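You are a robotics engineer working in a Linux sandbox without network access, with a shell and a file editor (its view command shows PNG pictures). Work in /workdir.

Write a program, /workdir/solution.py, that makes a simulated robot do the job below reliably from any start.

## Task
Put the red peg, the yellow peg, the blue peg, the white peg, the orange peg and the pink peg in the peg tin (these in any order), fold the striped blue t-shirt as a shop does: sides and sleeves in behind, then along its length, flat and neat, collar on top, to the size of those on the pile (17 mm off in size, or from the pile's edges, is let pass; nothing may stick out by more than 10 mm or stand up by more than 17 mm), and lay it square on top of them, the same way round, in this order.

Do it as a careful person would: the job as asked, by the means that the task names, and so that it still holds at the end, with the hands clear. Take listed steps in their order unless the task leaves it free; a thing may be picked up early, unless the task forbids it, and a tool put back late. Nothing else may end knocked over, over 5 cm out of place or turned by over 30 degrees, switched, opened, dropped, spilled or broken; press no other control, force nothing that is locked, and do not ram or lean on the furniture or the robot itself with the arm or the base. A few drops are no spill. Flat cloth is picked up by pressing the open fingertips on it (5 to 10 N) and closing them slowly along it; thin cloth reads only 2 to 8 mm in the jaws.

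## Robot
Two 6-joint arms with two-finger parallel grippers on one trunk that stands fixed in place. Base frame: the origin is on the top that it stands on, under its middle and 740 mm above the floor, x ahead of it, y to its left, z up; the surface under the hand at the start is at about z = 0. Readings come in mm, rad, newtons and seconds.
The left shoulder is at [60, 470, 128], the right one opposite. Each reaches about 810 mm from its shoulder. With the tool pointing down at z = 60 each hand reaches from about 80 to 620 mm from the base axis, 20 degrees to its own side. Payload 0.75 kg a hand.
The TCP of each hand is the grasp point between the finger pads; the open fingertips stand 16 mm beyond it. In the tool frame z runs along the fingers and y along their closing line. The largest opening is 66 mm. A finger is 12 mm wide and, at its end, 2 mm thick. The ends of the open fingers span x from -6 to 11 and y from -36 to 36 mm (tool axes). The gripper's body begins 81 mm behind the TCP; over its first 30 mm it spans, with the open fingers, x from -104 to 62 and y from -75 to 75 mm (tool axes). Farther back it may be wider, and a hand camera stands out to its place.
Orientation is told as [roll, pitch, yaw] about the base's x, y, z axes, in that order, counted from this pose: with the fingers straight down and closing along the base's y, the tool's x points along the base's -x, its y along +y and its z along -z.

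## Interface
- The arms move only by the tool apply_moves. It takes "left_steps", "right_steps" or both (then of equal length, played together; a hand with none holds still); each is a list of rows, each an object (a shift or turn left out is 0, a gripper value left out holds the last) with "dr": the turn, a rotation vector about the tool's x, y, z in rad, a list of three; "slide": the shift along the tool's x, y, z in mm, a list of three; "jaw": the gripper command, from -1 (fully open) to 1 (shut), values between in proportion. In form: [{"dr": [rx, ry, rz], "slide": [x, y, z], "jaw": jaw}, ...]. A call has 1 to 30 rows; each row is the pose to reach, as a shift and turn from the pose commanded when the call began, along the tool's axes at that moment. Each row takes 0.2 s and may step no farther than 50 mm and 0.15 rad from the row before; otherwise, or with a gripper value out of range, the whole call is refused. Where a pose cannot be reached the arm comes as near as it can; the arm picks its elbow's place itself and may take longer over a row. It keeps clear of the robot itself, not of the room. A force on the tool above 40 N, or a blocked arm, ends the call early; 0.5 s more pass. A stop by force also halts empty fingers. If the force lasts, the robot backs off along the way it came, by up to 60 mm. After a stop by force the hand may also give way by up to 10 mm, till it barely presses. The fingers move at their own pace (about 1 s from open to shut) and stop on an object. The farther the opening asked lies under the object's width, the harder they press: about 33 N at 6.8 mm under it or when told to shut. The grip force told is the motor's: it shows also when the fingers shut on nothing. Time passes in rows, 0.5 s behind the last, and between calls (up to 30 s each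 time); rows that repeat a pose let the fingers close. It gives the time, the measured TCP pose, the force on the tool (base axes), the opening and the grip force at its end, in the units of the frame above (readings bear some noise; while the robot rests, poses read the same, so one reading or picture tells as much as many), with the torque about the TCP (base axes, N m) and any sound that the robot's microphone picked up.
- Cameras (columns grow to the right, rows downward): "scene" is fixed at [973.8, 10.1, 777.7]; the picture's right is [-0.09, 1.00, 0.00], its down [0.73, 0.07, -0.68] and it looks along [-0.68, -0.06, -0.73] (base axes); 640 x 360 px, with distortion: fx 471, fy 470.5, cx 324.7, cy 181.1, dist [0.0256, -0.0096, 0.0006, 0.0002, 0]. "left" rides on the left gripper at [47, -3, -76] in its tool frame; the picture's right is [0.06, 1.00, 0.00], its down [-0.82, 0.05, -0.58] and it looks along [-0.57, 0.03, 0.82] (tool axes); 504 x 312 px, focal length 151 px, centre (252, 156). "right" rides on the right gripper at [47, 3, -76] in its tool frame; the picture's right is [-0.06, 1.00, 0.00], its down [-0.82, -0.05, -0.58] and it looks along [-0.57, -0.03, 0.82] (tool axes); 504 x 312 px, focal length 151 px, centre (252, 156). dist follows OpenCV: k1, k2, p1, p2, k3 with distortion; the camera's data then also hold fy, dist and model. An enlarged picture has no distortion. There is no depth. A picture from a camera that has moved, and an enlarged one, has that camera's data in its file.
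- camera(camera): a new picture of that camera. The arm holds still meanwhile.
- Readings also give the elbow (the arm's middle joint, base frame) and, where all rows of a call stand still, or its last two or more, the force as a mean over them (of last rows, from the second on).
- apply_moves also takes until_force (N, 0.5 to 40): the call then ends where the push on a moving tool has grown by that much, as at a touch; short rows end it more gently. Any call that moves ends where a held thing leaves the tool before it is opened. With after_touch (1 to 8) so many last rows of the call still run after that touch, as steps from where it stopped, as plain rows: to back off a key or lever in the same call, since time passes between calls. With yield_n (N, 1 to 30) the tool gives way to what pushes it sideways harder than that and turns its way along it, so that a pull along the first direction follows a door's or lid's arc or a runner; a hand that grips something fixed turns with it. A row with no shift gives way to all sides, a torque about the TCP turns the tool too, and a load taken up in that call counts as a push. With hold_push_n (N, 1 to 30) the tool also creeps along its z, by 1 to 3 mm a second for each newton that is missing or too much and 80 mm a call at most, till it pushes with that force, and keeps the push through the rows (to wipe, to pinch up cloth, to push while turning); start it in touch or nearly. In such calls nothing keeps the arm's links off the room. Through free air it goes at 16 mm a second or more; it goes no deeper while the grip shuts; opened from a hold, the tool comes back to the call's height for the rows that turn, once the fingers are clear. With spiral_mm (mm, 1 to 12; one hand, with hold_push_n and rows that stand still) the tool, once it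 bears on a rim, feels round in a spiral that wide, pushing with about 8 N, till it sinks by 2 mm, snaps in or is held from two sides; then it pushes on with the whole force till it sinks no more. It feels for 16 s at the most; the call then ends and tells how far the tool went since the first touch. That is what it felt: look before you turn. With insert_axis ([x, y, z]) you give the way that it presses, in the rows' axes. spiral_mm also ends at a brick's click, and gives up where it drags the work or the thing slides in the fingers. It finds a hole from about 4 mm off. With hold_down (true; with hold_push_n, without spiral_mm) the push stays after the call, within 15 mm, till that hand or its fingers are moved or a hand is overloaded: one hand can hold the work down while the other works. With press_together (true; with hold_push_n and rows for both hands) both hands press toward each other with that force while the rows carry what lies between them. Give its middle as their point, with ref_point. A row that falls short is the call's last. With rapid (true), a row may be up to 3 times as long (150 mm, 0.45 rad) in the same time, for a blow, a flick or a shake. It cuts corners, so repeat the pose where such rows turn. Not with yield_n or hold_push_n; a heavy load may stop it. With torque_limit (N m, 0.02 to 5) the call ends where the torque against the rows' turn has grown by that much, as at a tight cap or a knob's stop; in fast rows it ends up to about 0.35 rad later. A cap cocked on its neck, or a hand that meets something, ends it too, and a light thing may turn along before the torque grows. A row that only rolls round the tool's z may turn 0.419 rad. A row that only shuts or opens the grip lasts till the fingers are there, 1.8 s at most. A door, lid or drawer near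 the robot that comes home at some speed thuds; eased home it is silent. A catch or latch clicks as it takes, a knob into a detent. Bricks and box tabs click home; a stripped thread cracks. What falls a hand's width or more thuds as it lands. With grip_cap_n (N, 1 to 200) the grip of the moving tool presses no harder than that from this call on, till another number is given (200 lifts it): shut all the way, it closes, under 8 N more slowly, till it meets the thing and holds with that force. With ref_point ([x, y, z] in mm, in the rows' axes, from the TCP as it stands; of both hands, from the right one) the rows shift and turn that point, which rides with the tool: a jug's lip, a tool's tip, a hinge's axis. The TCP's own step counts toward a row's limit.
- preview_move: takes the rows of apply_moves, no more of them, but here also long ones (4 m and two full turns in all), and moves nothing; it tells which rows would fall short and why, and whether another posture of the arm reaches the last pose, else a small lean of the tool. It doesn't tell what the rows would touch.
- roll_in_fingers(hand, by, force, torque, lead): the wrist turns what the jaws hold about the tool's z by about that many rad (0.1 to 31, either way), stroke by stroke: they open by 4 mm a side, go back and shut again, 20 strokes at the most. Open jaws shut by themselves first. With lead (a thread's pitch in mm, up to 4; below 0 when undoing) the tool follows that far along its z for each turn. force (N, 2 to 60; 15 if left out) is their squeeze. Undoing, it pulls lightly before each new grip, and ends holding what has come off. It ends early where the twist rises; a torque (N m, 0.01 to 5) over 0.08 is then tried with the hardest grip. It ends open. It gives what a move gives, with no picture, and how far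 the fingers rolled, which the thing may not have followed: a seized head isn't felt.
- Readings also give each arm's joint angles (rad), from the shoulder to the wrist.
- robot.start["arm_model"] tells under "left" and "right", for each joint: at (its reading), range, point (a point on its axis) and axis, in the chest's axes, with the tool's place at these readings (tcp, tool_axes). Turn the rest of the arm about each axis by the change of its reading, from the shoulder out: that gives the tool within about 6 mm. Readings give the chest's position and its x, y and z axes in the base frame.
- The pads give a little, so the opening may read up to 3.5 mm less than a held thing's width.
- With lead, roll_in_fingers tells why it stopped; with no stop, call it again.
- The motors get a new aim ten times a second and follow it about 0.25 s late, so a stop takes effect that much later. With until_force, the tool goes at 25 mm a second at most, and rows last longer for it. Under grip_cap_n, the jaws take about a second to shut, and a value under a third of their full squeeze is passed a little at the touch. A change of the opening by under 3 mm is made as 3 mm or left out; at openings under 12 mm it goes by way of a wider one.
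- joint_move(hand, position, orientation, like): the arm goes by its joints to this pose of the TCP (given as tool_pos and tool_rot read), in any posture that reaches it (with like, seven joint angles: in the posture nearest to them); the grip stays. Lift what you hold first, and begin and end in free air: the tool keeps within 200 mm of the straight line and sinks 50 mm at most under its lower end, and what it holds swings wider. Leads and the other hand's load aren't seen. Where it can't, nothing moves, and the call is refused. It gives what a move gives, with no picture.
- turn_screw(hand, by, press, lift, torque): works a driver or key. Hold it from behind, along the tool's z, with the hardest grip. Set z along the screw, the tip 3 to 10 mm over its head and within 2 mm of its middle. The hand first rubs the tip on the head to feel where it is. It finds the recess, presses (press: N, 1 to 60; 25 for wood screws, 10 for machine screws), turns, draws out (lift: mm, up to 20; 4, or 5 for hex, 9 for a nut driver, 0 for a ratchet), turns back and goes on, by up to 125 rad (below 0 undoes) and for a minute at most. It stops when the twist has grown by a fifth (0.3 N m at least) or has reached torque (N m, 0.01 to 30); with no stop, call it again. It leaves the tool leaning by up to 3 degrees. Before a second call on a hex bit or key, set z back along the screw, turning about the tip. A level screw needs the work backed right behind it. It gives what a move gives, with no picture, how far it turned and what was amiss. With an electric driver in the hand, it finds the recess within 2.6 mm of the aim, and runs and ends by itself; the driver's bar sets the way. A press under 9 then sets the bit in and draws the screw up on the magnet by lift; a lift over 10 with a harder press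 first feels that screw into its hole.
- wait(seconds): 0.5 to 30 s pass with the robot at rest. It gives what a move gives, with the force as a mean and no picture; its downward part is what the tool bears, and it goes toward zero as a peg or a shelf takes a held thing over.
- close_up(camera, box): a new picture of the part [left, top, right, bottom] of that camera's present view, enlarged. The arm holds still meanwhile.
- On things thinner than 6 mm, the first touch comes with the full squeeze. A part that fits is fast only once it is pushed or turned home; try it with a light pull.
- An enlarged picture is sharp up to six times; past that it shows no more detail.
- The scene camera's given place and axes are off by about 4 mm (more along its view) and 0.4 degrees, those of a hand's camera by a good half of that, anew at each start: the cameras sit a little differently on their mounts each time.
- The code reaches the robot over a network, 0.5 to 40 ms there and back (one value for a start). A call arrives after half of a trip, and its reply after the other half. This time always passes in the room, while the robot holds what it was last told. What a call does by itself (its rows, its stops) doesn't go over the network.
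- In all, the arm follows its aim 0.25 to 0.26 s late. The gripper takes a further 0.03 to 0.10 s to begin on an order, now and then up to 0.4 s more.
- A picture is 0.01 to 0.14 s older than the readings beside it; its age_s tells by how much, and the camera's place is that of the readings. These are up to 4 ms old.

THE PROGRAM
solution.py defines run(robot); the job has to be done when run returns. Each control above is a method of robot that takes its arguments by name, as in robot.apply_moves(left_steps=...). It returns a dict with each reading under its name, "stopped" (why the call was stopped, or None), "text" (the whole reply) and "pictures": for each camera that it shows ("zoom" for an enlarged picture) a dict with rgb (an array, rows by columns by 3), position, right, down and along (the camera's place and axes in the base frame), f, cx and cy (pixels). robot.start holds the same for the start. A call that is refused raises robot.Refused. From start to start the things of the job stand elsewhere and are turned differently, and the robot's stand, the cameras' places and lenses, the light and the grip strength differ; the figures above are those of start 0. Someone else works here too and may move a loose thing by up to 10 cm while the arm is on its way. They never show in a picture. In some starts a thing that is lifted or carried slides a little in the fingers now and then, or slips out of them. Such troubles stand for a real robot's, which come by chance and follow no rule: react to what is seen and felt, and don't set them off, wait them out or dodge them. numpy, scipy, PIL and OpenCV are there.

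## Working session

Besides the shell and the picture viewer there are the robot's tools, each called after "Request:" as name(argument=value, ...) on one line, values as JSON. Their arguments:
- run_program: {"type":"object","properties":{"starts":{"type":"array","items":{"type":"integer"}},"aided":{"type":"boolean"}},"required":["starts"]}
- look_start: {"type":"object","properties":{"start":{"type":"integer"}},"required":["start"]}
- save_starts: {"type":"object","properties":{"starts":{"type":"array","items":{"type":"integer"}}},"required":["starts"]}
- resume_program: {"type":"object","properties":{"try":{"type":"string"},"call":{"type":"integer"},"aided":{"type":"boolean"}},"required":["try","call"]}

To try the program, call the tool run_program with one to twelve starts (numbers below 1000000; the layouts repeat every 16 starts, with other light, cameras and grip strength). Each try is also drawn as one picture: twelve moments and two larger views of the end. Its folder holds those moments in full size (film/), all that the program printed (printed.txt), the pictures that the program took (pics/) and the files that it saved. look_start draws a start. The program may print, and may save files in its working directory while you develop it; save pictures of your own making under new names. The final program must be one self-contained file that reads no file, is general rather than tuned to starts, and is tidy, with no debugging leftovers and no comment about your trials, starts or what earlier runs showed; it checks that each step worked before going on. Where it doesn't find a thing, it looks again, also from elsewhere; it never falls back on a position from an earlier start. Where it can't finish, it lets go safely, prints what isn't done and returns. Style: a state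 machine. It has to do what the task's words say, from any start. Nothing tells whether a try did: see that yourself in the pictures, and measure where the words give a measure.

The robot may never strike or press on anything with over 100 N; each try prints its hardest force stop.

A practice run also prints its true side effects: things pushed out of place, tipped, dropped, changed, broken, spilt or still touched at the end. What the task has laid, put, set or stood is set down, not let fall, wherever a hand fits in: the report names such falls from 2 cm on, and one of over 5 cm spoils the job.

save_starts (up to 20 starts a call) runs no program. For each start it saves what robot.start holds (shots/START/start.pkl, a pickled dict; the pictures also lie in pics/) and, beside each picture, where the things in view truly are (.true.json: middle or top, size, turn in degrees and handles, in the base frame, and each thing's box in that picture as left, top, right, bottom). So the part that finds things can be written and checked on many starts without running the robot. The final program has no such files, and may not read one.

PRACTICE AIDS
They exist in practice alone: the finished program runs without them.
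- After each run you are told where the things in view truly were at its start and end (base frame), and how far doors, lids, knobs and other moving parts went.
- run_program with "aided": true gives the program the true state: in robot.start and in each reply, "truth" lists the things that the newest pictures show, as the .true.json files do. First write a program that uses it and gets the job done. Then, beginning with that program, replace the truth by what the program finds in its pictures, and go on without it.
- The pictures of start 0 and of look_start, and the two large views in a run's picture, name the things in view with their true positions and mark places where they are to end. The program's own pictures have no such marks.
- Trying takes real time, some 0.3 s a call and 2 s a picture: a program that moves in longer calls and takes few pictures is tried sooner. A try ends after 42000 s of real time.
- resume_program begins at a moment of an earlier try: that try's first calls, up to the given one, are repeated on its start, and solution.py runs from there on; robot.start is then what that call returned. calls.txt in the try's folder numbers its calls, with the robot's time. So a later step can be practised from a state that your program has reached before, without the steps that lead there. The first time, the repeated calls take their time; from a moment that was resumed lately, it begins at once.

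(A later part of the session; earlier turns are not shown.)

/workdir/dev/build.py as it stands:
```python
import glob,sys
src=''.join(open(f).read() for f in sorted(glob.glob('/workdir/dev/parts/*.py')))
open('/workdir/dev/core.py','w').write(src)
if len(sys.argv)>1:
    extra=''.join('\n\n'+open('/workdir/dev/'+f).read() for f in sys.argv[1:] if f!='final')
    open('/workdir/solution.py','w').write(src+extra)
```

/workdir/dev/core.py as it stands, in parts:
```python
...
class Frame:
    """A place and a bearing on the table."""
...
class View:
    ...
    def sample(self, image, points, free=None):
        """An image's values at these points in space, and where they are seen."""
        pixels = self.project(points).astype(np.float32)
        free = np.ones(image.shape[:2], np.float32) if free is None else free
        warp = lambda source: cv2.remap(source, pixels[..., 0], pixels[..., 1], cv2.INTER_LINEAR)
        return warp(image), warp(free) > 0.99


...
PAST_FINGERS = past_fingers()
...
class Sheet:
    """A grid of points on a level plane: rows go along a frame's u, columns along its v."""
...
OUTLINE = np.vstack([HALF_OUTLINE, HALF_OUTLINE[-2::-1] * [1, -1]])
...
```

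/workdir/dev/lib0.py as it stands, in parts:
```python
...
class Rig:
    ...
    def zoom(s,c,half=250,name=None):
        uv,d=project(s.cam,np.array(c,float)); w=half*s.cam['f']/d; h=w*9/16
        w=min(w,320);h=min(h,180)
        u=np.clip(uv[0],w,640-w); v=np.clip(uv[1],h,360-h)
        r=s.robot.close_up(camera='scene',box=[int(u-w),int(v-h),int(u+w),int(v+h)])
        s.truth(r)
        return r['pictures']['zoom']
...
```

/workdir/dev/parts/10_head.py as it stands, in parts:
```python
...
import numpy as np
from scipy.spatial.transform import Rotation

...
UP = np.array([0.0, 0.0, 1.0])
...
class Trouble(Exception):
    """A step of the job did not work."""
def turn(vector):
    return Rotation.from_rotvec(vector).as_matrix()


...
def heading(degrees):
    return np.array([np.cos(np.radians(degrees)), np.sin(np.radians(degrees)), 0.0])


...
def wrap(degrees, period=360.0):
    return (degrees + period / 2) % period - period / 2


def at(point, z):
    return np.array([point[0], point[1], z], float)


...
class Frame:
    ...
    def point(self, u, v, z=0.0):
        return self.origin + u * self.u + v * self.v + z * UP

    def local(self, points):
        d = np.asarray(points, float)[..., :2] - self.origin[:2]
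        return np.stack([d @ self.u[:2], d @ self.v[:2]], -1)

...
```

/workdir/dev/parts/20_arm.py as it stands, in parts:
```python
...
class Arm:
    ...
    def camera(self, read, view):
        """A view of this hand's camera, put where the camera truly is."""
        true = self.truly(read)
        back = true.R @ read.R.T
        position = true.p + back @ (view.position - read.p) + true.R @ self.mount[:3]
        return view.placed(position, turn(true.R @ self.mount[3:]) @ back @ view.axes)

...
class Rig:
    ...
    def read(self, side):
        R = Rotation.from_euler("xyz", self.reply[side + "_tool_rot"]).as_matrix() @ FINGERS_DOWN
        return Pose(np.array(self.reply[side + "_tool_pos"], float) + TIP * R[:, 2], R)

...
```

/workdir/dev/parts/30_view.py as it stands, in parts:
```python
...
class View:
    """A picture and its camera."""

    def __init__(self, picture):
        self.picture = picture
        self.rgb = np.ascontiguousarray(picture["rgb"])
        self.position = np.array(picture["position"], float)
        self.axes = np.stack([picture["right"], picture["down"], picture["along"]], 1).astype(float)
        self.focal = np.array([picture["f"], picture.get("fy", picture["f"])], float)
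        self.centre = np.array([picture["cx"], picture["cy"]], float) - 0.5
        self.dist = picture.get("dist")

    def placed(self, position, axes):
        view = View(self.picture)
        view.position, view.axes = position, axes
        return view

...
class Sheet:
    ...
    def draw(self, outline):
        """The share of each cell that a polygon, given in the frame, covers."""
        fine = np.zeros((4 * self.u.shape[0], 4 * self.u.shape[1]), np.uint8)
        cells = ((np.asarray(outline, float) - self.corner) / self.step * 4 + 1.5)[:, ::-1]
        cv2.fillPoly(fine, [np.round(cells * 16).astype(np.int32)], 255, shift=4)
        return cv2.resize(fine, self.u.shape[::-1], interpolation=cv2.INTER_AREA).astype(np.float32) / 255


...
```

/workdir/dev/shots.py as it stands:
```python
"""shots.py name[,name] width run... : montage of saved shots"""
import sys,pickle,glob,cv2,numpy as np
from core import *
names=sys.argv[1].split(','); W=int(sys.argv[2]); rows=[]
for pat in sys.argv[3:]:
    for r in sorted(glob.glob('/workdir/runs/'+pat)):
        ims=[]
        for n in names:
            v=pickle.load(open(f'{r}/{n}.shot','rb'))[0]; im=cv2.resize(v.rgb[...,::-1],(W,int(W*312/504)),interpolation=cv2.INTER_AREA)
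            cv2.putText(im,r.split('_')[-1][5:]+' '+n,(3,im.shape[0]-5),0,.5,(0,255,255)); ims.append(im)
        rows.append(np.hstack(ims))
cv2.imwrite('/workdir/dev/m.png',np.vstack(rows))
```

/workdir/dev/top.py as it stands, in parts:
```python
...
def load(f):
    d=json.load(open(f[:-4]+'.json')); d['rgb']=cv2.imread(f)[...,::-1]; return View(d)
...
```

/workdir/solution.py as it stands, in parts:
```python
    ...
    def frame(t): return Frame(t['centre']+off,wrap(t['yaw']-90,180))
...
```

```bash
cd /workdir; for r in runs/013_*; do echo == $r; grep -v '^   \[' $r/log.txt | grep -v pushed | cut -c1-130 | head -24; done
```

```text
== runs/013_start10
cal 12 [0.4 0.9 0.8 0.8 0.4 0.6 0.4 0.9 0.4 0.3 3.1 0.9] [569.2 200.4   0. ] -0.06720794507865713
offset [3.7 0.9 0. ]
home cream [408.0, 571.0, 31.0] 98.0 red ([397.0, 560.0, 10.0], 96.0) err [0. 0.] 0.0
off 0 171
[-0.007, 0.356, 0.0, 2.114, -1.028, 1.098, 2.342]
away cream [365.0, 734.0, 31.0] 98.0 red ([353.0, 725.0, 10.0], 95.0) err [ 0.1 -2.6] 0.0
off 0 169
[-0.529, 0.307, 0.0, 1.871, -0.044, 0.965, -1.983]
back cream [420.0, 569.0, 31.0] 103.0 red ([405.0, 573.0, 10.0], 100.0) err [11.6 -3.7] 5.0
off 0 35
[-0.223, 0.518, 0.0, 1.538, 3.056, -1.101, -0.012]
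in cream [382.0, 563.0, 31.0] 102.0 red ([381.0, 567.0, 10.0], 101.0) err [-3.4  2.7] -1.0
off 0 35
[-0.339, -0.372, 0.0, 2.712, 0.073, 0.494, -0.262]
out cream [391.0, 565.0, 31.0] 102.0 red ([382.0, 567.0, 10.0], 101.0) err [-25.8   0.1] 0.0
== runs/013_start11
cal 12 [0.7 1.2 1.7 1.1 0.6 0.6 0.7 1.6 0.3 0.2 2.7 3.1] [567.9 197.3   0. ] -0.11116286060970182
offset [ 2.9 -2.2  0. ]
home cream [309.0, 608.0, 31.0] 84.0 red ([299.0, 611.0, 10.0], 81.0) err [0. 0.] 0.0
off -25 174
[-0.159, 0.363, 0.0, 2.093, -1.063, 1.122, 2.374]
away cream [297.0, 773.0, 31.0] 107.0 red ([287.0, 765.0, 10.0], 105.0) err [ 2.2 -8.9] -2.0
off 24 165
[-0.66, 0.248, 0.0, 1.974, -0.082, 0.941, -2.339]
back cream [316.0, 604.0, 31.0] 86.0 red ([307.0, 617.0, 10.0], 85.0) err [ 7.4 -3.2] 2.0
off 0 35
[-0.319, 0.243, 0.0, 1.988, -0.084, 0.934, 2.745]
in cream [278.0, 609.0, 31.0] 84.0 red ([281.0, 619.0, 10.0], 85.0) err [-3.3  2.3] -2.0
off 0 35
Traceback (most recent call last):
  File "/workdir/dev/harness.py", line 82, in run
    try: f(robot)
         ~^^^^^^^
  File "solution.py", line 42, in run
    g=now.moved(-35); push(rig,now,g,180,0); now=see(g,'in'); g=now.moved(35); push(rig,now,g,0,20); see(g,'out')
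                                                                               ~~~~^^^^^^^^^^^^^^^^
  File "solution.py", line 12, in push
    travel(rig,L,P(F[0],35,110)); rig.go({L:[Step(P(F[0],35,z+3),66),P(F[0],15,z)]},pace=25)
                                  ~~~~~~^^^^^^^^^^^^^^^^^^^^^^^^^^^^^^^^^^^^^^^^^^^^^^^^^^^^
  File "/workdir/dev/core.py", line 273, in go
== runs/013_start12
offset [-0.2 10.5  0. ]
home cream [354.0, 540.0, 31.0] 106.0 red ([345.0, 529.0, 10.0], 104.0) err [0. 0.] 0.0
off 0 172
[-0.002, 0.333, 0.0, 2.117, -0.838, 1.136, 2.402]
away cream [343.0, 709.0, 31.0] 101.0 red ([332.0, 698.0, 10.0], 98.0) err [11.  -4.5] -5.0
off -5 169
[-0.597, 0.101, 0.0, 2.175, 0.056, 0.826, -1.908]
back cream [353.0, 540.0, 31.0] 107.0 red ([340.0, 545.0, 10.0], 107.0) err [-1.   0.3] 1.0
off 0 35
[-0.286, 0.305, 0.0, 1.876, -3.037, -0.923, -0.028]
in cream [344.0, 537.0, 31.0] 107.0 red ([338.0, 544.0, 10.0], 107.0) err [25.5 -0.2] 0.0
off 0 35
Traceback (most recent call last):
  File "/workdir/dev/harness.py", line 82, in run
    try: f(robot)
         ~^^^^^^^
  File "solution.py", line 42, in run
    g=now.moved(-35); push(rig,now,g,180,0); now=see(g,'in'); g=now.moved(35); push(rig,now,g,0,20); see(g,'out')
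                                                                               ~~~~^^^^^^^^^^^^^^^^
  File "solution.py", line 12, in push
    travel(rig,L,P(F[0],35,110)); rig.go({L:[Step(P(F[0],35,z+3),66),P(F[0],15,z)]},pace=25)
                                  ~~~~~~^^^^^^^^^^^^^^^^^^^^^^^^^^^^^^^^^^^^^^^^^^^^^^^^^^^^
  File "/workdir/dev/core.py", line 273, in go
    self.play(self.line(routes, pace), **options)
== runs/013_start13
cal 12 [0.3 1.3 1.1 0.8 0.7 0.2 1.9 1.4 1.5 0.8 2.2 2.5] [642.2 148.9   0. ] 0.8085390092807542
offset [3.7 2.4 0. ]
home cream [423.0, 569.0, 31.0] 108.0 red ([414.0, 559.0, 10.0], 106.0) err [0. 0.] 0.0
off 30 176
[-0.122, 0.211, 0.0, 2.377, -1.3, 0.824, 2.391]
away cream [417.0, 743.0, 31.0] 78.0 red ([408.0, 746.0, 10.0], 75.0) err [ 3.5 -1. ] 0.0
off -30 174
[-0.571, 0.23, 0.0, 1.998, 0.058, 0.918, -1.789]
back cream [441.0, 573.0, 31.0] 115.0 red ([425.0, 579.0, 10.0], 110.0) err [18.4 -1.8] 7.0
off 0 35
[-0.318, 0.579, 0.0, 1.431, 0.059, 1.143, -3.002]
in cream [407.0, 559.0, 31.0] 114.0 red ([405.0, 569.0, 10.0], 111.0) err [-1.7  1.7] -1.0
off 0 35
[-0.147, -0.161, 0.0, 2.562, -0.178, 0.438, 0.501]
out cream [441.0, 575.0, 31.0] 115.0 red ([432.0, 584.0, 10.0], 114.0) err [2.6 0.8] 1.0
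== runs/013_start14
cal 12 [0.3 1.1 3.6 0.7 0.5 1.9 0.2 2.3 0.8 0.5 3.8 3.8] [563.1 203.4   0. ] 0.6042600993880305
offset [-1.9  3.9  0. ]
home cream [449.0, 590.0, 31.0] 92.0 red ([439.0, 585.0, 10.0], 90.0) err [0. 0.] 0.0
off 0 171
[-0.075, 0.414, 0.0, 2.016, -1.089, 0.983, 2.302]
away cream [425.0, 759.0, 31.0] 91.0 red ([414.0, 757.0, 10.0], 88.0) err [ 1.9 -0.3] -1.0
off -1 171
[-0.524, 0.456, 0.0, 1.649, -0.023, 1.011, -2.016]
back cream [458.0, 586.0, 31.0] 96.0 red ([444.0, 594.0, 10.0], 93.0) err [ 8.9 -4.3] 4.0
off 0 35
[-0.244, 0.621, 0.0, 1.36, -0.019, 1.134, 3.032]
in cream [422.0, 586.0, 31.0] 94.0 red ([422.0, 590.0, 10.0], 94.0) err [-0.8  3.8] -2.0
off 0 35
[-0.483, -0.105, 0.0, 2.499, 0.298, 0.422, -0.634]
out cream [459.0, 587.0, 31.0] 93.0 red ([452.0, 592.0, 10.0], 93.0) err [ 2.  -1.6] -1.0
== runs/013_start15
cal 12 [0.5 1.3 0.5 0.8 0.2 1.3 1.6 1.8 2.1 1.  1.4 3.5] [569.8 150.    0. ] -0.2867679796965851
offset [4.3 0.5 0. ]
home cream [307.0, 586.0, 31.0] 79.0 red ([298.0, 588.0, 10.0], 76.0) err [0. 0.] 0.0
off -25 174
[-0.124, 0.332, 0.0, 2.128, -0.976, 1.112, 2.342]
away cream [313.0, 751.0, 31.0] 103.0 red ([302.0, 741.0, 10.0], 100.0) err [  5.6 -10.2] -1.0
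off 25 165
[-0.632, 0.232, 0.0, 1.986, 0.023, 0.941, -2.402]
back cream [307.0, 586.0, 31.0] 79.0 red ([300.0, 604.0, 10.0], 79.0) err [0. 0.] 0.0
off 0 35
[-0.295, 0.197, 0.0, 2.042, 0.021, 0.925, 2.639]
in cream [274.0, 598.0, 31.0] 77.0 red ([279.0, 609.0, 10.0], 78.0) err [0.3 5.5] -2.0
off 0 35
[-1.201, -0.283, 0.0, 2.669, 0.525, 0.805, -1.792]
out cream [307.0, 592.0, 31.0] 77.0 red ([305.0, 604.0, 10.0], 76.0) err [-1.5  1.6] 0.0
== runs/013_start8
cal 12 [0.4 0.3 0.5 0.1 0.4 1.1 0.5 0.6 0.6 1.  2.8 1.9] [567.3 200.9   0. ] 0.13606675457594344
offset [1.8 1.4 0. ]
home cream [370.0, 608.0, 31.0] 110.0 red ([361.0, 598.0, 10.0], 107.0) err [0. 0.] 0.0
off 0 172
[-0.171, 0.414, 0.0, 2.012, -0.915, 1.148, 2.337]
away cream [338.0, 773.0, 31.0] 109.0 red ([328.0, 763.0, 10.0], 106.0) err [ 1.4 -4. ] -1.0
off -1 168
[-0.716, 0.227, 0.0, 1.993, 0.017, 0.913, -1.923]
back cream [376.0, 613.0, 31.0] 112.0 red ([363.0, 620.0, 10.0], 112.0) err [7.3 2.6] 2.0
off 0 35
jump refused left it found no way there; nothing moved
[-0.412, 0.375, 0.0, 1.714, 0.021, 1.061, -3.056]
in cream [341.0, 588.0, 31.0] 116.0 red ([355.0, 615.0, 10.0], 112.0) err [ -6.8 -10.1] 4.0
off 0 35
Traceback (most recent call last):
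  File "/workdir/dev/harness.py", line 82, in run
    try: f(robot)
         ~^^^^^^^
  File "solution.py", line 42, in run
    g=now.moved(-35); push(rig,now,g,180,0); now=see(g,'in'); g=now.moved(35); push(rig,now,g,0,20); see(g,'out')
                                                                               ~~~~^^^^^^^^^^^^^^^^
  File "solution.py", line 12, in push
    travel(rig,L,P(F[0],35,110)); rig.go({L:[Step(P(F[0],35,z+3),66),P(F[0],15,z)]},pace=25)
                                  ~~~~~~^^^^^^^^^^^^^^^^^^^^^^^^^^^^^^^^^^^^^^^^^^^^^^^^^^^^
== runs/013_start9
cal 12 [0.8 0.9 0.3 0.5 0.3 2.1 1.2 0.6 0.6 0.7 4.3 2.6] [598.  136.6   0. ] 0.019168000039162955
offset [-0.  -2.4  0. ]
home cream [419.0, 562.0, 31.0] 123.0 red ([414.0, 557.0, 10.0], 120.0) err [0. 0.] 0.0
off 30 176
[0.03, 0.229, 0.0, 2.34, -1.119, 0.997, 2.473]
away cream [369.0, 727.0, 31.0] 93.0 red ([358.0, 723.0, 10.0], 90.0) err [ 4.3 -2.6] 0.0
off -30 172
[-0.506, 0.108, 0.0, 2.173, -0.056, 0.846, -1.477]
back cream [432.0, 568.0, 31.0] 130.0 red ([417.0, 573.0, 10.0], 125.0) err [14.2 -2. ] 7.0
off 0 35
[-0.319, 0.51, 0.0, 1.55, -0.051, 1.073, -2.737]
in cream [403.0, 543.0, 31.0] 130.0 red ([400.0, 556.0, 10.0], 126.0) err [-3.3 -0.5] 0.0
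off 0 35
[0.157, -0.122, 0.0, 2.522, -0.539, 0.546, 1.264]
out cream [430.0, 566.0, 31.0] 131.0 red ([421.0, 575.0, 10.0], 129.0) err [0.5 0.3] 1.0
```

```bash
cd /workdir/dev; python3 shots.py hover1,hz1,hover3,tin,tin1 400 '013_start8' '013_start9' '013_start1[0345]'
```

```text
(no output)
```

View /workdir/dev/m.png

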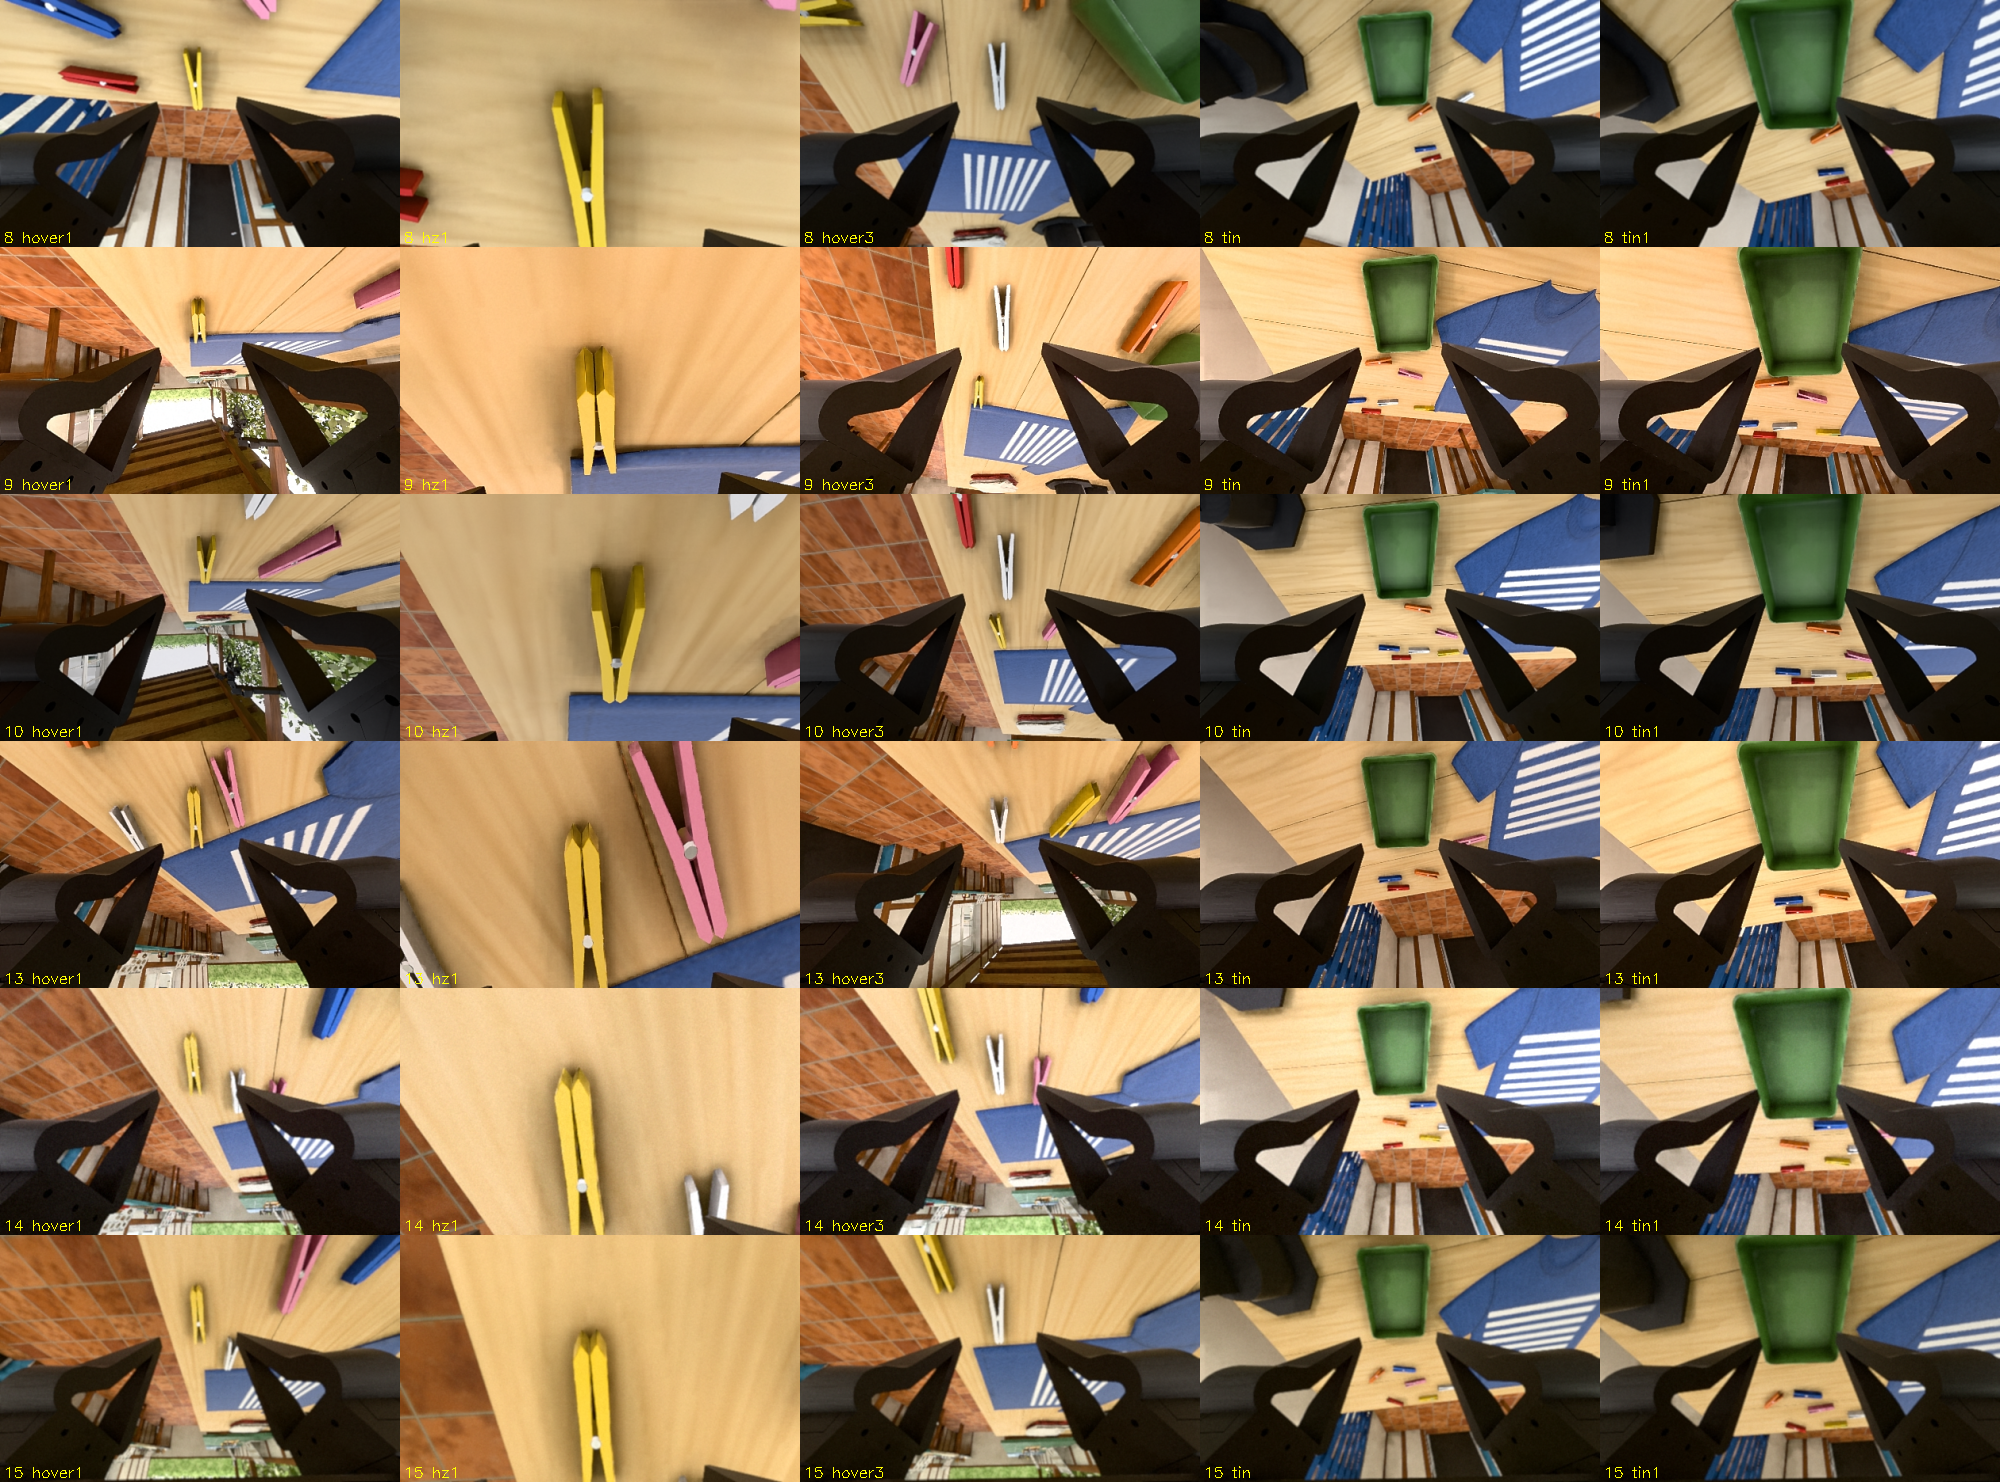

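```bash
cd /workdir/dev; cat > data.py <<'E'
import glob,pickle,numpy as np
from core import *
def shots(name):
    for r in sorted(glob.glob('/workdir/runs/01[23]_*')):
        shirt,off,arms=pickle.load(open(r+'/shirt.pkl','rb'))
        for f in sorted(glob.glob(f'{r}/{name}.shot')):
            v,T=pickle.load(open(f,'rb')); yield r.split('start')[1]+':'+f.split('/')[-1][:-5],v,T,off,shirt,r
E
python3 - <<'E'
import sys; sys.path.insert(0,'/workdir/dev')
from data import *
np.set_printoptions(precision=2,suppress=True,linewidth=200)
def tint(v):
    L=np.log(v.rgb.astype(np.float32)+8); t=np.dstack([L[...,1],L[...,0]-L[...,1],L[...,2]-L[...,1]])
    w=(t[...,0]>4.7)&(t[...,1]>-0.02)&(t[...,1]<0.45)&(t[...,2]<-0.1)&(t[...,2]>-0.7); m=np.median(t[w],0); return t-m,m
names='red yellow blue white orange pink'.split(); S={}; Wd=[]
for pat in ('hover?','pegs[02]'):
  for n,v,T,off,shirt,r in shots(pat):
    allT=[t for t in pickle.load(open(r+'/zoom.shot','rb'))[1] if t['name']=='peg']; t,m=tint(v); Wd.append(m)
    for i,p in enumerate(allT):
        if pat[0]=='h' and int(n[-1])!=i: continue
        sh=Sheet(Frame(p['centre']+off,p['yaw']),(-38,38),(-12,12),1,12); a,k=v.sample(t,sh.points,PAST_FINGERS)
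        if not k.all(): continue
        a=a.reshape(-1,3); d=np.linalg.norm(a[:,1:],axis=1); S.setdefault((pat[0],names[i]),[]).append(np.median(a[d>np.percentile(d,70)],0))
for k,x in sorted(S.items()): x=np.array(x); print(k,len(x),x.min(0),np.median(x,0),x.max(0))
Wd=np.array(Wd); print('wood',Wd.min(0),Wd.max(0))
for nm,pat,z,hu,hv in (('peg tin','tin',20,40,55),('folded cream t-shirt','home',40,70,70),('striped blue t-shirt','find0',2,100,100)):
    X=[]
    for n,v,T,off,shirt,r in shots(pat):
        t,m=tint(v); p=[q for q in T if q['name']==nm][0]; sh=Sheet(Frame(p['centre']+off,p.get('yaw',0)),(-hu,hu),(-hv,hv),2,z); a,k=v.sample(t,sh.points,PAST_FINGERS)
        if k.any(): X.append(np.median(a[k],0))
    X=np.array(X); print(nm,X.min(0),np.median(X,0),X.max(0))
E
python3 shots.py home 400 '012_start[0-7]' '013*' ; python3 -c "
import cv2,numpy as np
m=cv2.imread('m.png'); h=m.shape[0]//16; cv2.imwrite('m.png',np.vstack([np.hstack([m[(4*i+j)*h:(4*i+j)*h+150,60:340] for j in range(4)]) for i in range(4)]))"
```

```text
('h', 'blue') 8 [-0.66 -0.75  0.84] [-0.62 -0.64  0.88] [-0.5  -0.59  0.91]
('h', 'orange') 8 [-0.81  0.34 -0.76] [-0.47  0.41 -0.57] [-0.35  0.44 -0.22]
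('h', 'pink') 8 [-0.32  0.19  0.43] [-0.18  0.24  0.49] [-0.13  0.27  0.51]
('h', 'red') 8 [-1.23  0.7   0.11] [-1.12  0.94  0.22] [-0.88  1.15  0.29]
('h', 'white') 8 [ 0.19 -0.2   0.3 ] [ 0.26 -0.17  0.33] [ 0.34 -0.15  0.36]
('h', 'yellow') 8 [-0.74 -0.04 -0.84] [-0.1  -0.02 -0.66] [0.19 0.01 0.28]
('p', 'blue') 11 [-1.22 -0.89  0.71] [-0.63 -0.59  0.89] [-0.49 -0.29  1.02]
('p', 'orange') 16 [-1.16  0.32 -1.1 ] [-0.43  0.36 -0.47] [-0.27  0.63 -0.25]
('p', 'pink') 9 [-0.32  0.05  0.34] [-0.16  0.19  0.44] [-0.07  0.26  0.49]
('p', 'red') 15 [-2.18  0.58 -0.56] [-1.29  1.    0.08] [-0.68  1.61  0.23]
('p', 'white') 8 [ 0.14 -0.17  0.27] [ 0.21 -0.15  0.32] [ 0.3  -0.12  0.33]
('p', 'yellow') 8 [-0.32 -0.11 -1.18] [-0.05 -0.   -0.5 ] [ 0.12  0.04 -0.34]
wood [ 5.11  0.12 -0.41] [ 5.43  0.24 -0.27]
peg tin [-0.42 -0.47 -0.18] [-0.36 -0.43 -0.14] [-0.33 -0.36 -0.06]
folded cream t-shirt [ 0.16 -0.14  0.22] [ 0.25 -0.13  0.26] [ 0.3  -0.12  0.28]
striped blue t-shirt [-0.06 -0.24  0.38] [ 0.06 -0.21  0.44] [ 0.2  -0.18  0.5 ]
```

View /workdir/dev/m.png

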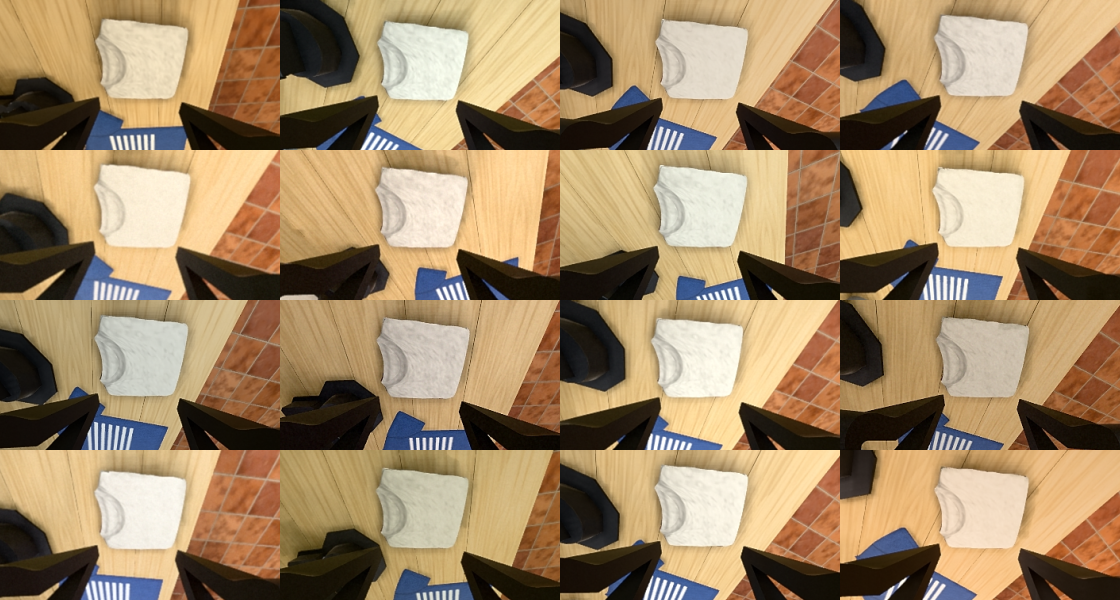

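```bash
cd /workdir/dev; cat > parts/45_things.py <<'E'


# ---------------------------------------------------------------- pegs, tin and pile

def tints(view):
    """Each pixel's lightness, redness and blueness, as logs of ratios to those of the table."""
    logs = np.log(view.rgb.astype(np.float32) + 8)
    image = np.dstack([logs.max(2), logs[..., 0] - logs[..., 1], logs[..., 2] - logs[..., 1]])
    light, red, blue = np.moveaxis(image, 2, 0)
    wood = (light > 4.7) & (red > -0.02) & (red < 0.4) & (blue < -0.15) & (blue > -0.7)
    if wood.sum() < 200:
        raise Trouble("a picture shows none of the table")
    return image - np.median(image[wood], 0)


COLOURS = {
    "red": lambda light, red, blue: (red > 0.55) & (blue > -0.3 * red + 0.1),
    "yellow": lambda light, red, blue: (blue < -0.22) & (red < 0.1) & (red > -0.2) & (light > -0.9),
    "blue": lambda light, red, blue: (blue > 0.6) & (red < -0.3) & (light > -1.3),
    "white": lambda light, red, blue: (blue > 0.17) & (blue < 0.5) & (red < -0.05) & (light > -0.4),
    "orange": lambda light, red, blue: (red > 0.2) & (blue < -0.15) & (light > -0.9),
    "pink": lambda light, red, blue: (red > 0.05) & (red < 0.5) & (blue > 0.22) & (light > -0.9),
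    "green": lambda light, red, blue: (red < -0.23) & (blue < 0.12) & (light > -2.0),
    "cream": lambda light, red, blue: (blue > 0.13) & (blue < 0.45) & (red < -0.04) & (light > -0.55),
    "wood": lambda light, red, blue: (abs(red) < 0.13) & (abs(blue) < 0.16),
    "dark": lambda light, red, blue: light < -1.1,
}
PEGS = ("red", "yellow", "blue", "white", "orange", "pink")


def prism(quarter, heights):
    return np.array([[su * u, sv * v, z] for u, v in quarter for su in (-1, 1) for sv in (-1, 1) for z in heights], float)


# A peg's and the tin's u runs along their length; the pile's from the collar to the fold.
PEG = prism([(40, 7)], (1, 17))
TIN = prism([(85, 55), (82, 62), (75, 65)], (1, 50))
PILE = np.array([[u, side * v, 33.0] for side in (-1, 1)
                 for u, v in ((-110, 50), (-94, 86), (-86, 91), (0, 90), (95, 86), (107, 80), (110, 68))])
PILE_LENGTH, PILE_WIDTH, PILE_TOP = 229.0, 189.0, 42.0


class Plan:
    """What a view shows on a sheet, sorted by colour."""

    def __init__(self, view, sheet):
        image, known = view.sample(tints(view), sheet.points, view.free)
        self.view, self.sheet, self.known = view, sheet, known
        self.tints = np.moveaxis(image, 2, 0)

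    def where(self, colour):
        return COLOURS[colour](*self.tints) & self.known

    def disc(self, width):
        return cv2.getStructuringElement(cv2.MORPH_ELLIPSE, (int(width / self.sheet.step) | 1,) * 2)

    def grown(self, mask, by):
        return cv2.dilate(mask.astype(np.uint8), self.disc(2 * by + 1)) > 0

    def blobs(self, mask, least, most, bridge, speck):
        """The mask's patches with an area in these bounds, gaps bridged and specks dropped."""
        mask = cv2.morphologyEx(mask.astype(np.uint8), cv2.MORPH_CLOSE, self.disc(bridge))
        _, labels, stats, _ = cv2.connectedComponentsWithStats(cv2.morphologyEx(mask, cv2.MORPH_OPEN, self.disc(speck)))
        areas = stats[:, cv2.CC_STAT_AREA] * self.sheet.step ** 2
        return [labels == i for i in np.flatnonzero((areas > least) & (areas < most)) if i > 0]

    def fit(self, blob, solid, yaws, hidden):
        """The misfit and the frame of the solid whose silhouette bounds a blob best."""
        eye, level = self.view.position, self.sheet.points[0, 0, 2]
        rim = blob & self.grown(~blob, self.sheet.step)
        points = self.sheet.points[rim]
        ways = np.array([heading(angle) for angle in range(0, 360, 10)])
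        seen = ~self.grown(hidden, 3.0)[rim][np.argmax(points @ ways.T, 0)]
        if seen.sum() < 14:
            return np.inf, None
        ways = ways[seen]
        reach = (points @ ways.T).max(0) + self.sheet.step / 2

        def misfits(x):
            rays = at(x, 0) + solid @ turn(np.radians(x[2]) * UP).T - eye
            return ((eye + rays * (level - eye[2]) / rays[:, 2:]) @ ways.T).max(0) - reach

        best = min((least_squares(misfits, [*points.mean(0)[:2], yaw], loss="cauchy", f_scale=3.0, max_nfev=25)
                    for yaw in yaws), key=lambda result: result.cost)
        return float(np.mean(np.abs(best.fun))), Frame(best.x, best.x[2])


def around(point, reach, step, z):
    return Sheet(Frame(point, 0), (-reach, reach), (-reach, reach), step, z)


def find_peg(plan, colour, shirt):
    """The frame of the peg of this colour on the table, or None."""
    cloth = plan.grown(plan.sheet.draw(plan.sheet.frame.local([shirt.point(*p) for p in OUTLINE])) > 0, 6.0)
    hidden = ~plan.known | (cloth & (colour in ("blue", "white")))
    found = [(6.0, None)]
    for blob in plan.blobs(plan.where(colour) & ~hidden, 350, 5000, 9.0, 4.0):
        ring = plan.grown(blob, 22.0) & ~plan.grown(blob, 6.0) & plan.known & ~cloth
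        if ring.sum() == 0 or plan.where("wood")[ring].mean() > 0.3:
            found.append(plan.fit(blob, PEG, (0, 45, 90, 135), hidden))
    return min(found, key=lambda fit: fit[0])[1]


def find_tin(plan):
    green = plan.where("green")
    hidden = ~plan.known | (plan.where("dark") & ~plan.grown(green, 1.0))
    blobs = plan.blobs(green, 1500, 70000, 9.0, 9.0)
    if not blobs:
        return None
    largest = max(blobs, key=np.sum)
    whole = sum(blob for blob in blobs if (plan.grown(blob, 40.0) & largest).any()) > 0
    misfit, tin = plan.fit(whole, TIN, (0, 45, 90, 135), hidden)
    return tin if misfit < 6.0 else None


def find_pile(plan):
    hidden = ~plan.known | plan.where("dark")
    fits = [plan.fit(blob, PILE, range(0, 360, 45), hidden) for blob in plan.blobs(plan.where("cream"), 15000, 50000, 7.0, 19.0)]
    return min(fits + [(5.0, None)], key=lambda fit: fit[0])[1]
E
python3 - <<'E'
import re
p='/workdir/dev/parts/10_head.py'; s=open(p).read()
s=s.replace("from scipy.spatial.transform import Rotation","from scipy.optimize import least_squares\nfrom scipy.spatial.transform import Rotation"); open(p,'w').write(s)
p='/workdir/dev/parts/30_view.py'; s=open(p).read()
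s=s.replace('''    """A picture and its camera."""

    def __init__(self, picture):
        self.picture = picture
''','''    """A picture, its camera and the part of it that the fingers leave free."""

    free = None

    def __init__(self, picture, free=None):
        self.picture, self.free = picture, free
''').replace("view = View(self.picture)\n","view = View(self.picture, self.free)\n"); open(p,'w').write(s)
E
python3 build.py; cat > t1.py <<'E'
from data import *
import time
np.set_printoptions(precision=1,suppress=True,linewidth=200)
def err(f,t,off,per=180,dy=0): return np.r_[(f.origin-t['centre']-off)[:2],wrap(f.yaw-t['yaw']-dy,per)] if f else np.full(3,np.nan)
def rep(n,E):
    E=np.array(E); ok=~np.isnan(E[:,0]); print(n,len(E),'missing',(~ok).sum(),'mean',E[ok].mean(0),'sd',E[ok].std(0),'max',abs(E[ok]).max(0))
E=[];t0=time.time()
for n,v,T,off,shirt,r in shots('hover?'):
    v.free=PAST_FINGERS; t=[t for t in pickle.load(open(r+'/zoom.shot','rb'))[1] if t['name']=='peg'][int(n[-1])]
    e=err(find_peg(Plan(v,around(t['centre']+off,130,1.0,9)),PEGS[int(n[-1])],shirt),t,off); E.append(e)
    if not abs(e).max()<6: print(n,e)
rep('hover',E); print(time.time()-t0)
for pat,nm,fn,z,per,dy in (('tin','peg tin',find_tin,30,180,0),('tin1','peg tin',find_tin,30,180,0),('pegs2','peg tin',find_tin,30,180,0),('find0','folded cream t-shirt',find_pile,33,360,-90),('home','folded cream t-shirt',find_pile,33,360,-90),('back','folded cream t-shirt',find_pile,33,360,-90)):
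    E=[];t0=time.time()
    for n,v,T,off,shirt,r in shots(pat):
        v.free=PAST_FINGERS; t=[q for q in T if q['name']==nm][0]
        e=err(fn(Plan(v,around(t['centre']+off,260,2.0,z))),t,off,per,dy); E.append(e)
        if not abs(e).max()<7: print(n,e)
    rep(pat,E); print(time.time()-t0)
E
python3 t1.py
```

```text
10:hover0 [-3.3 -6.9 -0.3]
10:hover1 [ -0.9 -16.3  -1.5]
10:hover2 [-3.3 -7.1  1. ]
11:hover2 [-4.6 -7.8 -1.2]
12:hover2 [ 5.6 -7.2  1.2]
13:hover3 [ 3.4 15.3  3. ]
14:hover0 [ 1.4 -9.8  1.1]
14:hover2 [ -1.3 -12.2  -0.7]
15:hover2 [-4.1 -7.5  0.1]
8:hover0 [nan nan nan]
8:hover1 [-6.6 -3.5  2. ]
8:hover2 [ -4.1 -10.7   0.3]
9:hover0 [nan nan nan]
9:hover1 [nan nan nan]
9:hover2 [-0.3 -6.7 -0.2]
hover 48 missing 3 mean [-1.6 -3.8  0.3] sd [2.7 4.5 1.3] max [ 6.6 16.3  5.3]
2.799555540084839
10:tin [ -3.4   1.1 -89.5]
11:tin [-4.7 -0.  89.5]
12:tin [  3.4  -5.8 -89.9]
13:tin [ -3.3   2.  -89.2]
14:tin [  0.5  -5.3 -89. ]
15:tin [-5.5 -0.5 88.5]
8:tin [-2.2 -2.7 89.8]
9:tin [-2.9  0.5 89.2]
tin 8 missing 0 mean [-2.3 -1.3 -0.1] sd [ 2.7  2.7 89.3] max [ 5.5  5.8 89.9]
0.4248781204223633
10:tin1 [ -6.8   0.8 -89. ]
11:tin1 [-10.7  -1.5  85.6]
12:tin1 [ 2.8 -6.9 87.9]
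13:tin1 [-5.3  2.7 89.2]
14:tin1 [  1.5  -3.5 -89. ]
15:tin1 [-9.1 -0.8 87.7]
8:tin1 [ -4.6   2.7 -89.1]
9:tin1 [ -5.4   2.2 -88.6]
tin1 8 missing 0 mean [-4.7 -0.5 -0.7] sd [ 4.4  3.2 88.3] max [10.7  6.9 89.2]
0.4997437000274658
0:pegs2 [nan nan nan]
1:pegs2 [-6.6  2.2 89.9]
2:pegs2 [  0.6  -5.3 -89.5]
3:pegs2 [ -0.   -3.6 -89.6]
4:pegs2 [ 1.3 -1.7 89.6]
5:pegs2 [-5.1  1.7 89.3]
6:pegs2 [ -2.2  -3.2 -89.7]
7:pegs2 [ -4.2  -1.9 -89.4]
pegs2 8 missing 1 mean [ -2.3  -1.7 -12.8] sd [ 2.8  2.5 88.7] max [ 6.6  5.3 89.9]
0.47730541229248047
7:find0 [nan nan nan]
12:find0 [-9.7  0.3  1.9]
find0 16 missing 1 mean [-1.  -0.   0.8] sd [3.2 1.4 0.6] max [9.7 3.1 1.9]
1.016901969909668
12:home [-9.8 -0.5  1.7]
home 16 missing 0 mean [-1.1 -0.5  0.7] sd [2.9 1.6 0.5] max [9.8 2.6 1.7]
0.8989851474761963
12:back [-9.6 -1.4  1.8]
back 15 missing 0 mean [-1.4 -0.5  0.8] sd [3.2 1.7 0.4] max [9.6 3.3 1.8]
1.3829143047332764
```

```bash
cd /workdir; ls; ls dev dev/parts; wc -l dev/parts/*; nproc; free -g
```

```text
dev
pics
runs
shots
solution.py
start0
dev:
__pycache__
build.py
cache
cal1.py
cal12.pkl
cal15.pkl
cal2.py
cal28.pkl
cal3.py
cal7.pkl
core.py
data.py
dry.py
harness.py
kin.py
lib0.py
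m.png
m0.png
m1.png
mont.py
ortho.py
ov.py
parts
reg.py
sag.py
shots.py
t1.py
tmpl.py
top.py

dev/parts:
10_head.py
20_arm.py
30_view.py
40_shirt.py
45_things.py
50_survey.py
60_strip.py
   75 dev/parts/10_head.py
  211 dev/parts/20_arm.py
  108 dev/parts/30_view.py
   89 dev/parts/40_shirt.py
  119 dev/parts/45_things.py
   42 dev/parts/50_survey.py
   51 dev/parts/60_strip.py
  695 total
2
               total        used        free      shared  buff/cache   available
Mem:               3           0           3           0           0           3
Swap:              0           0           0
```

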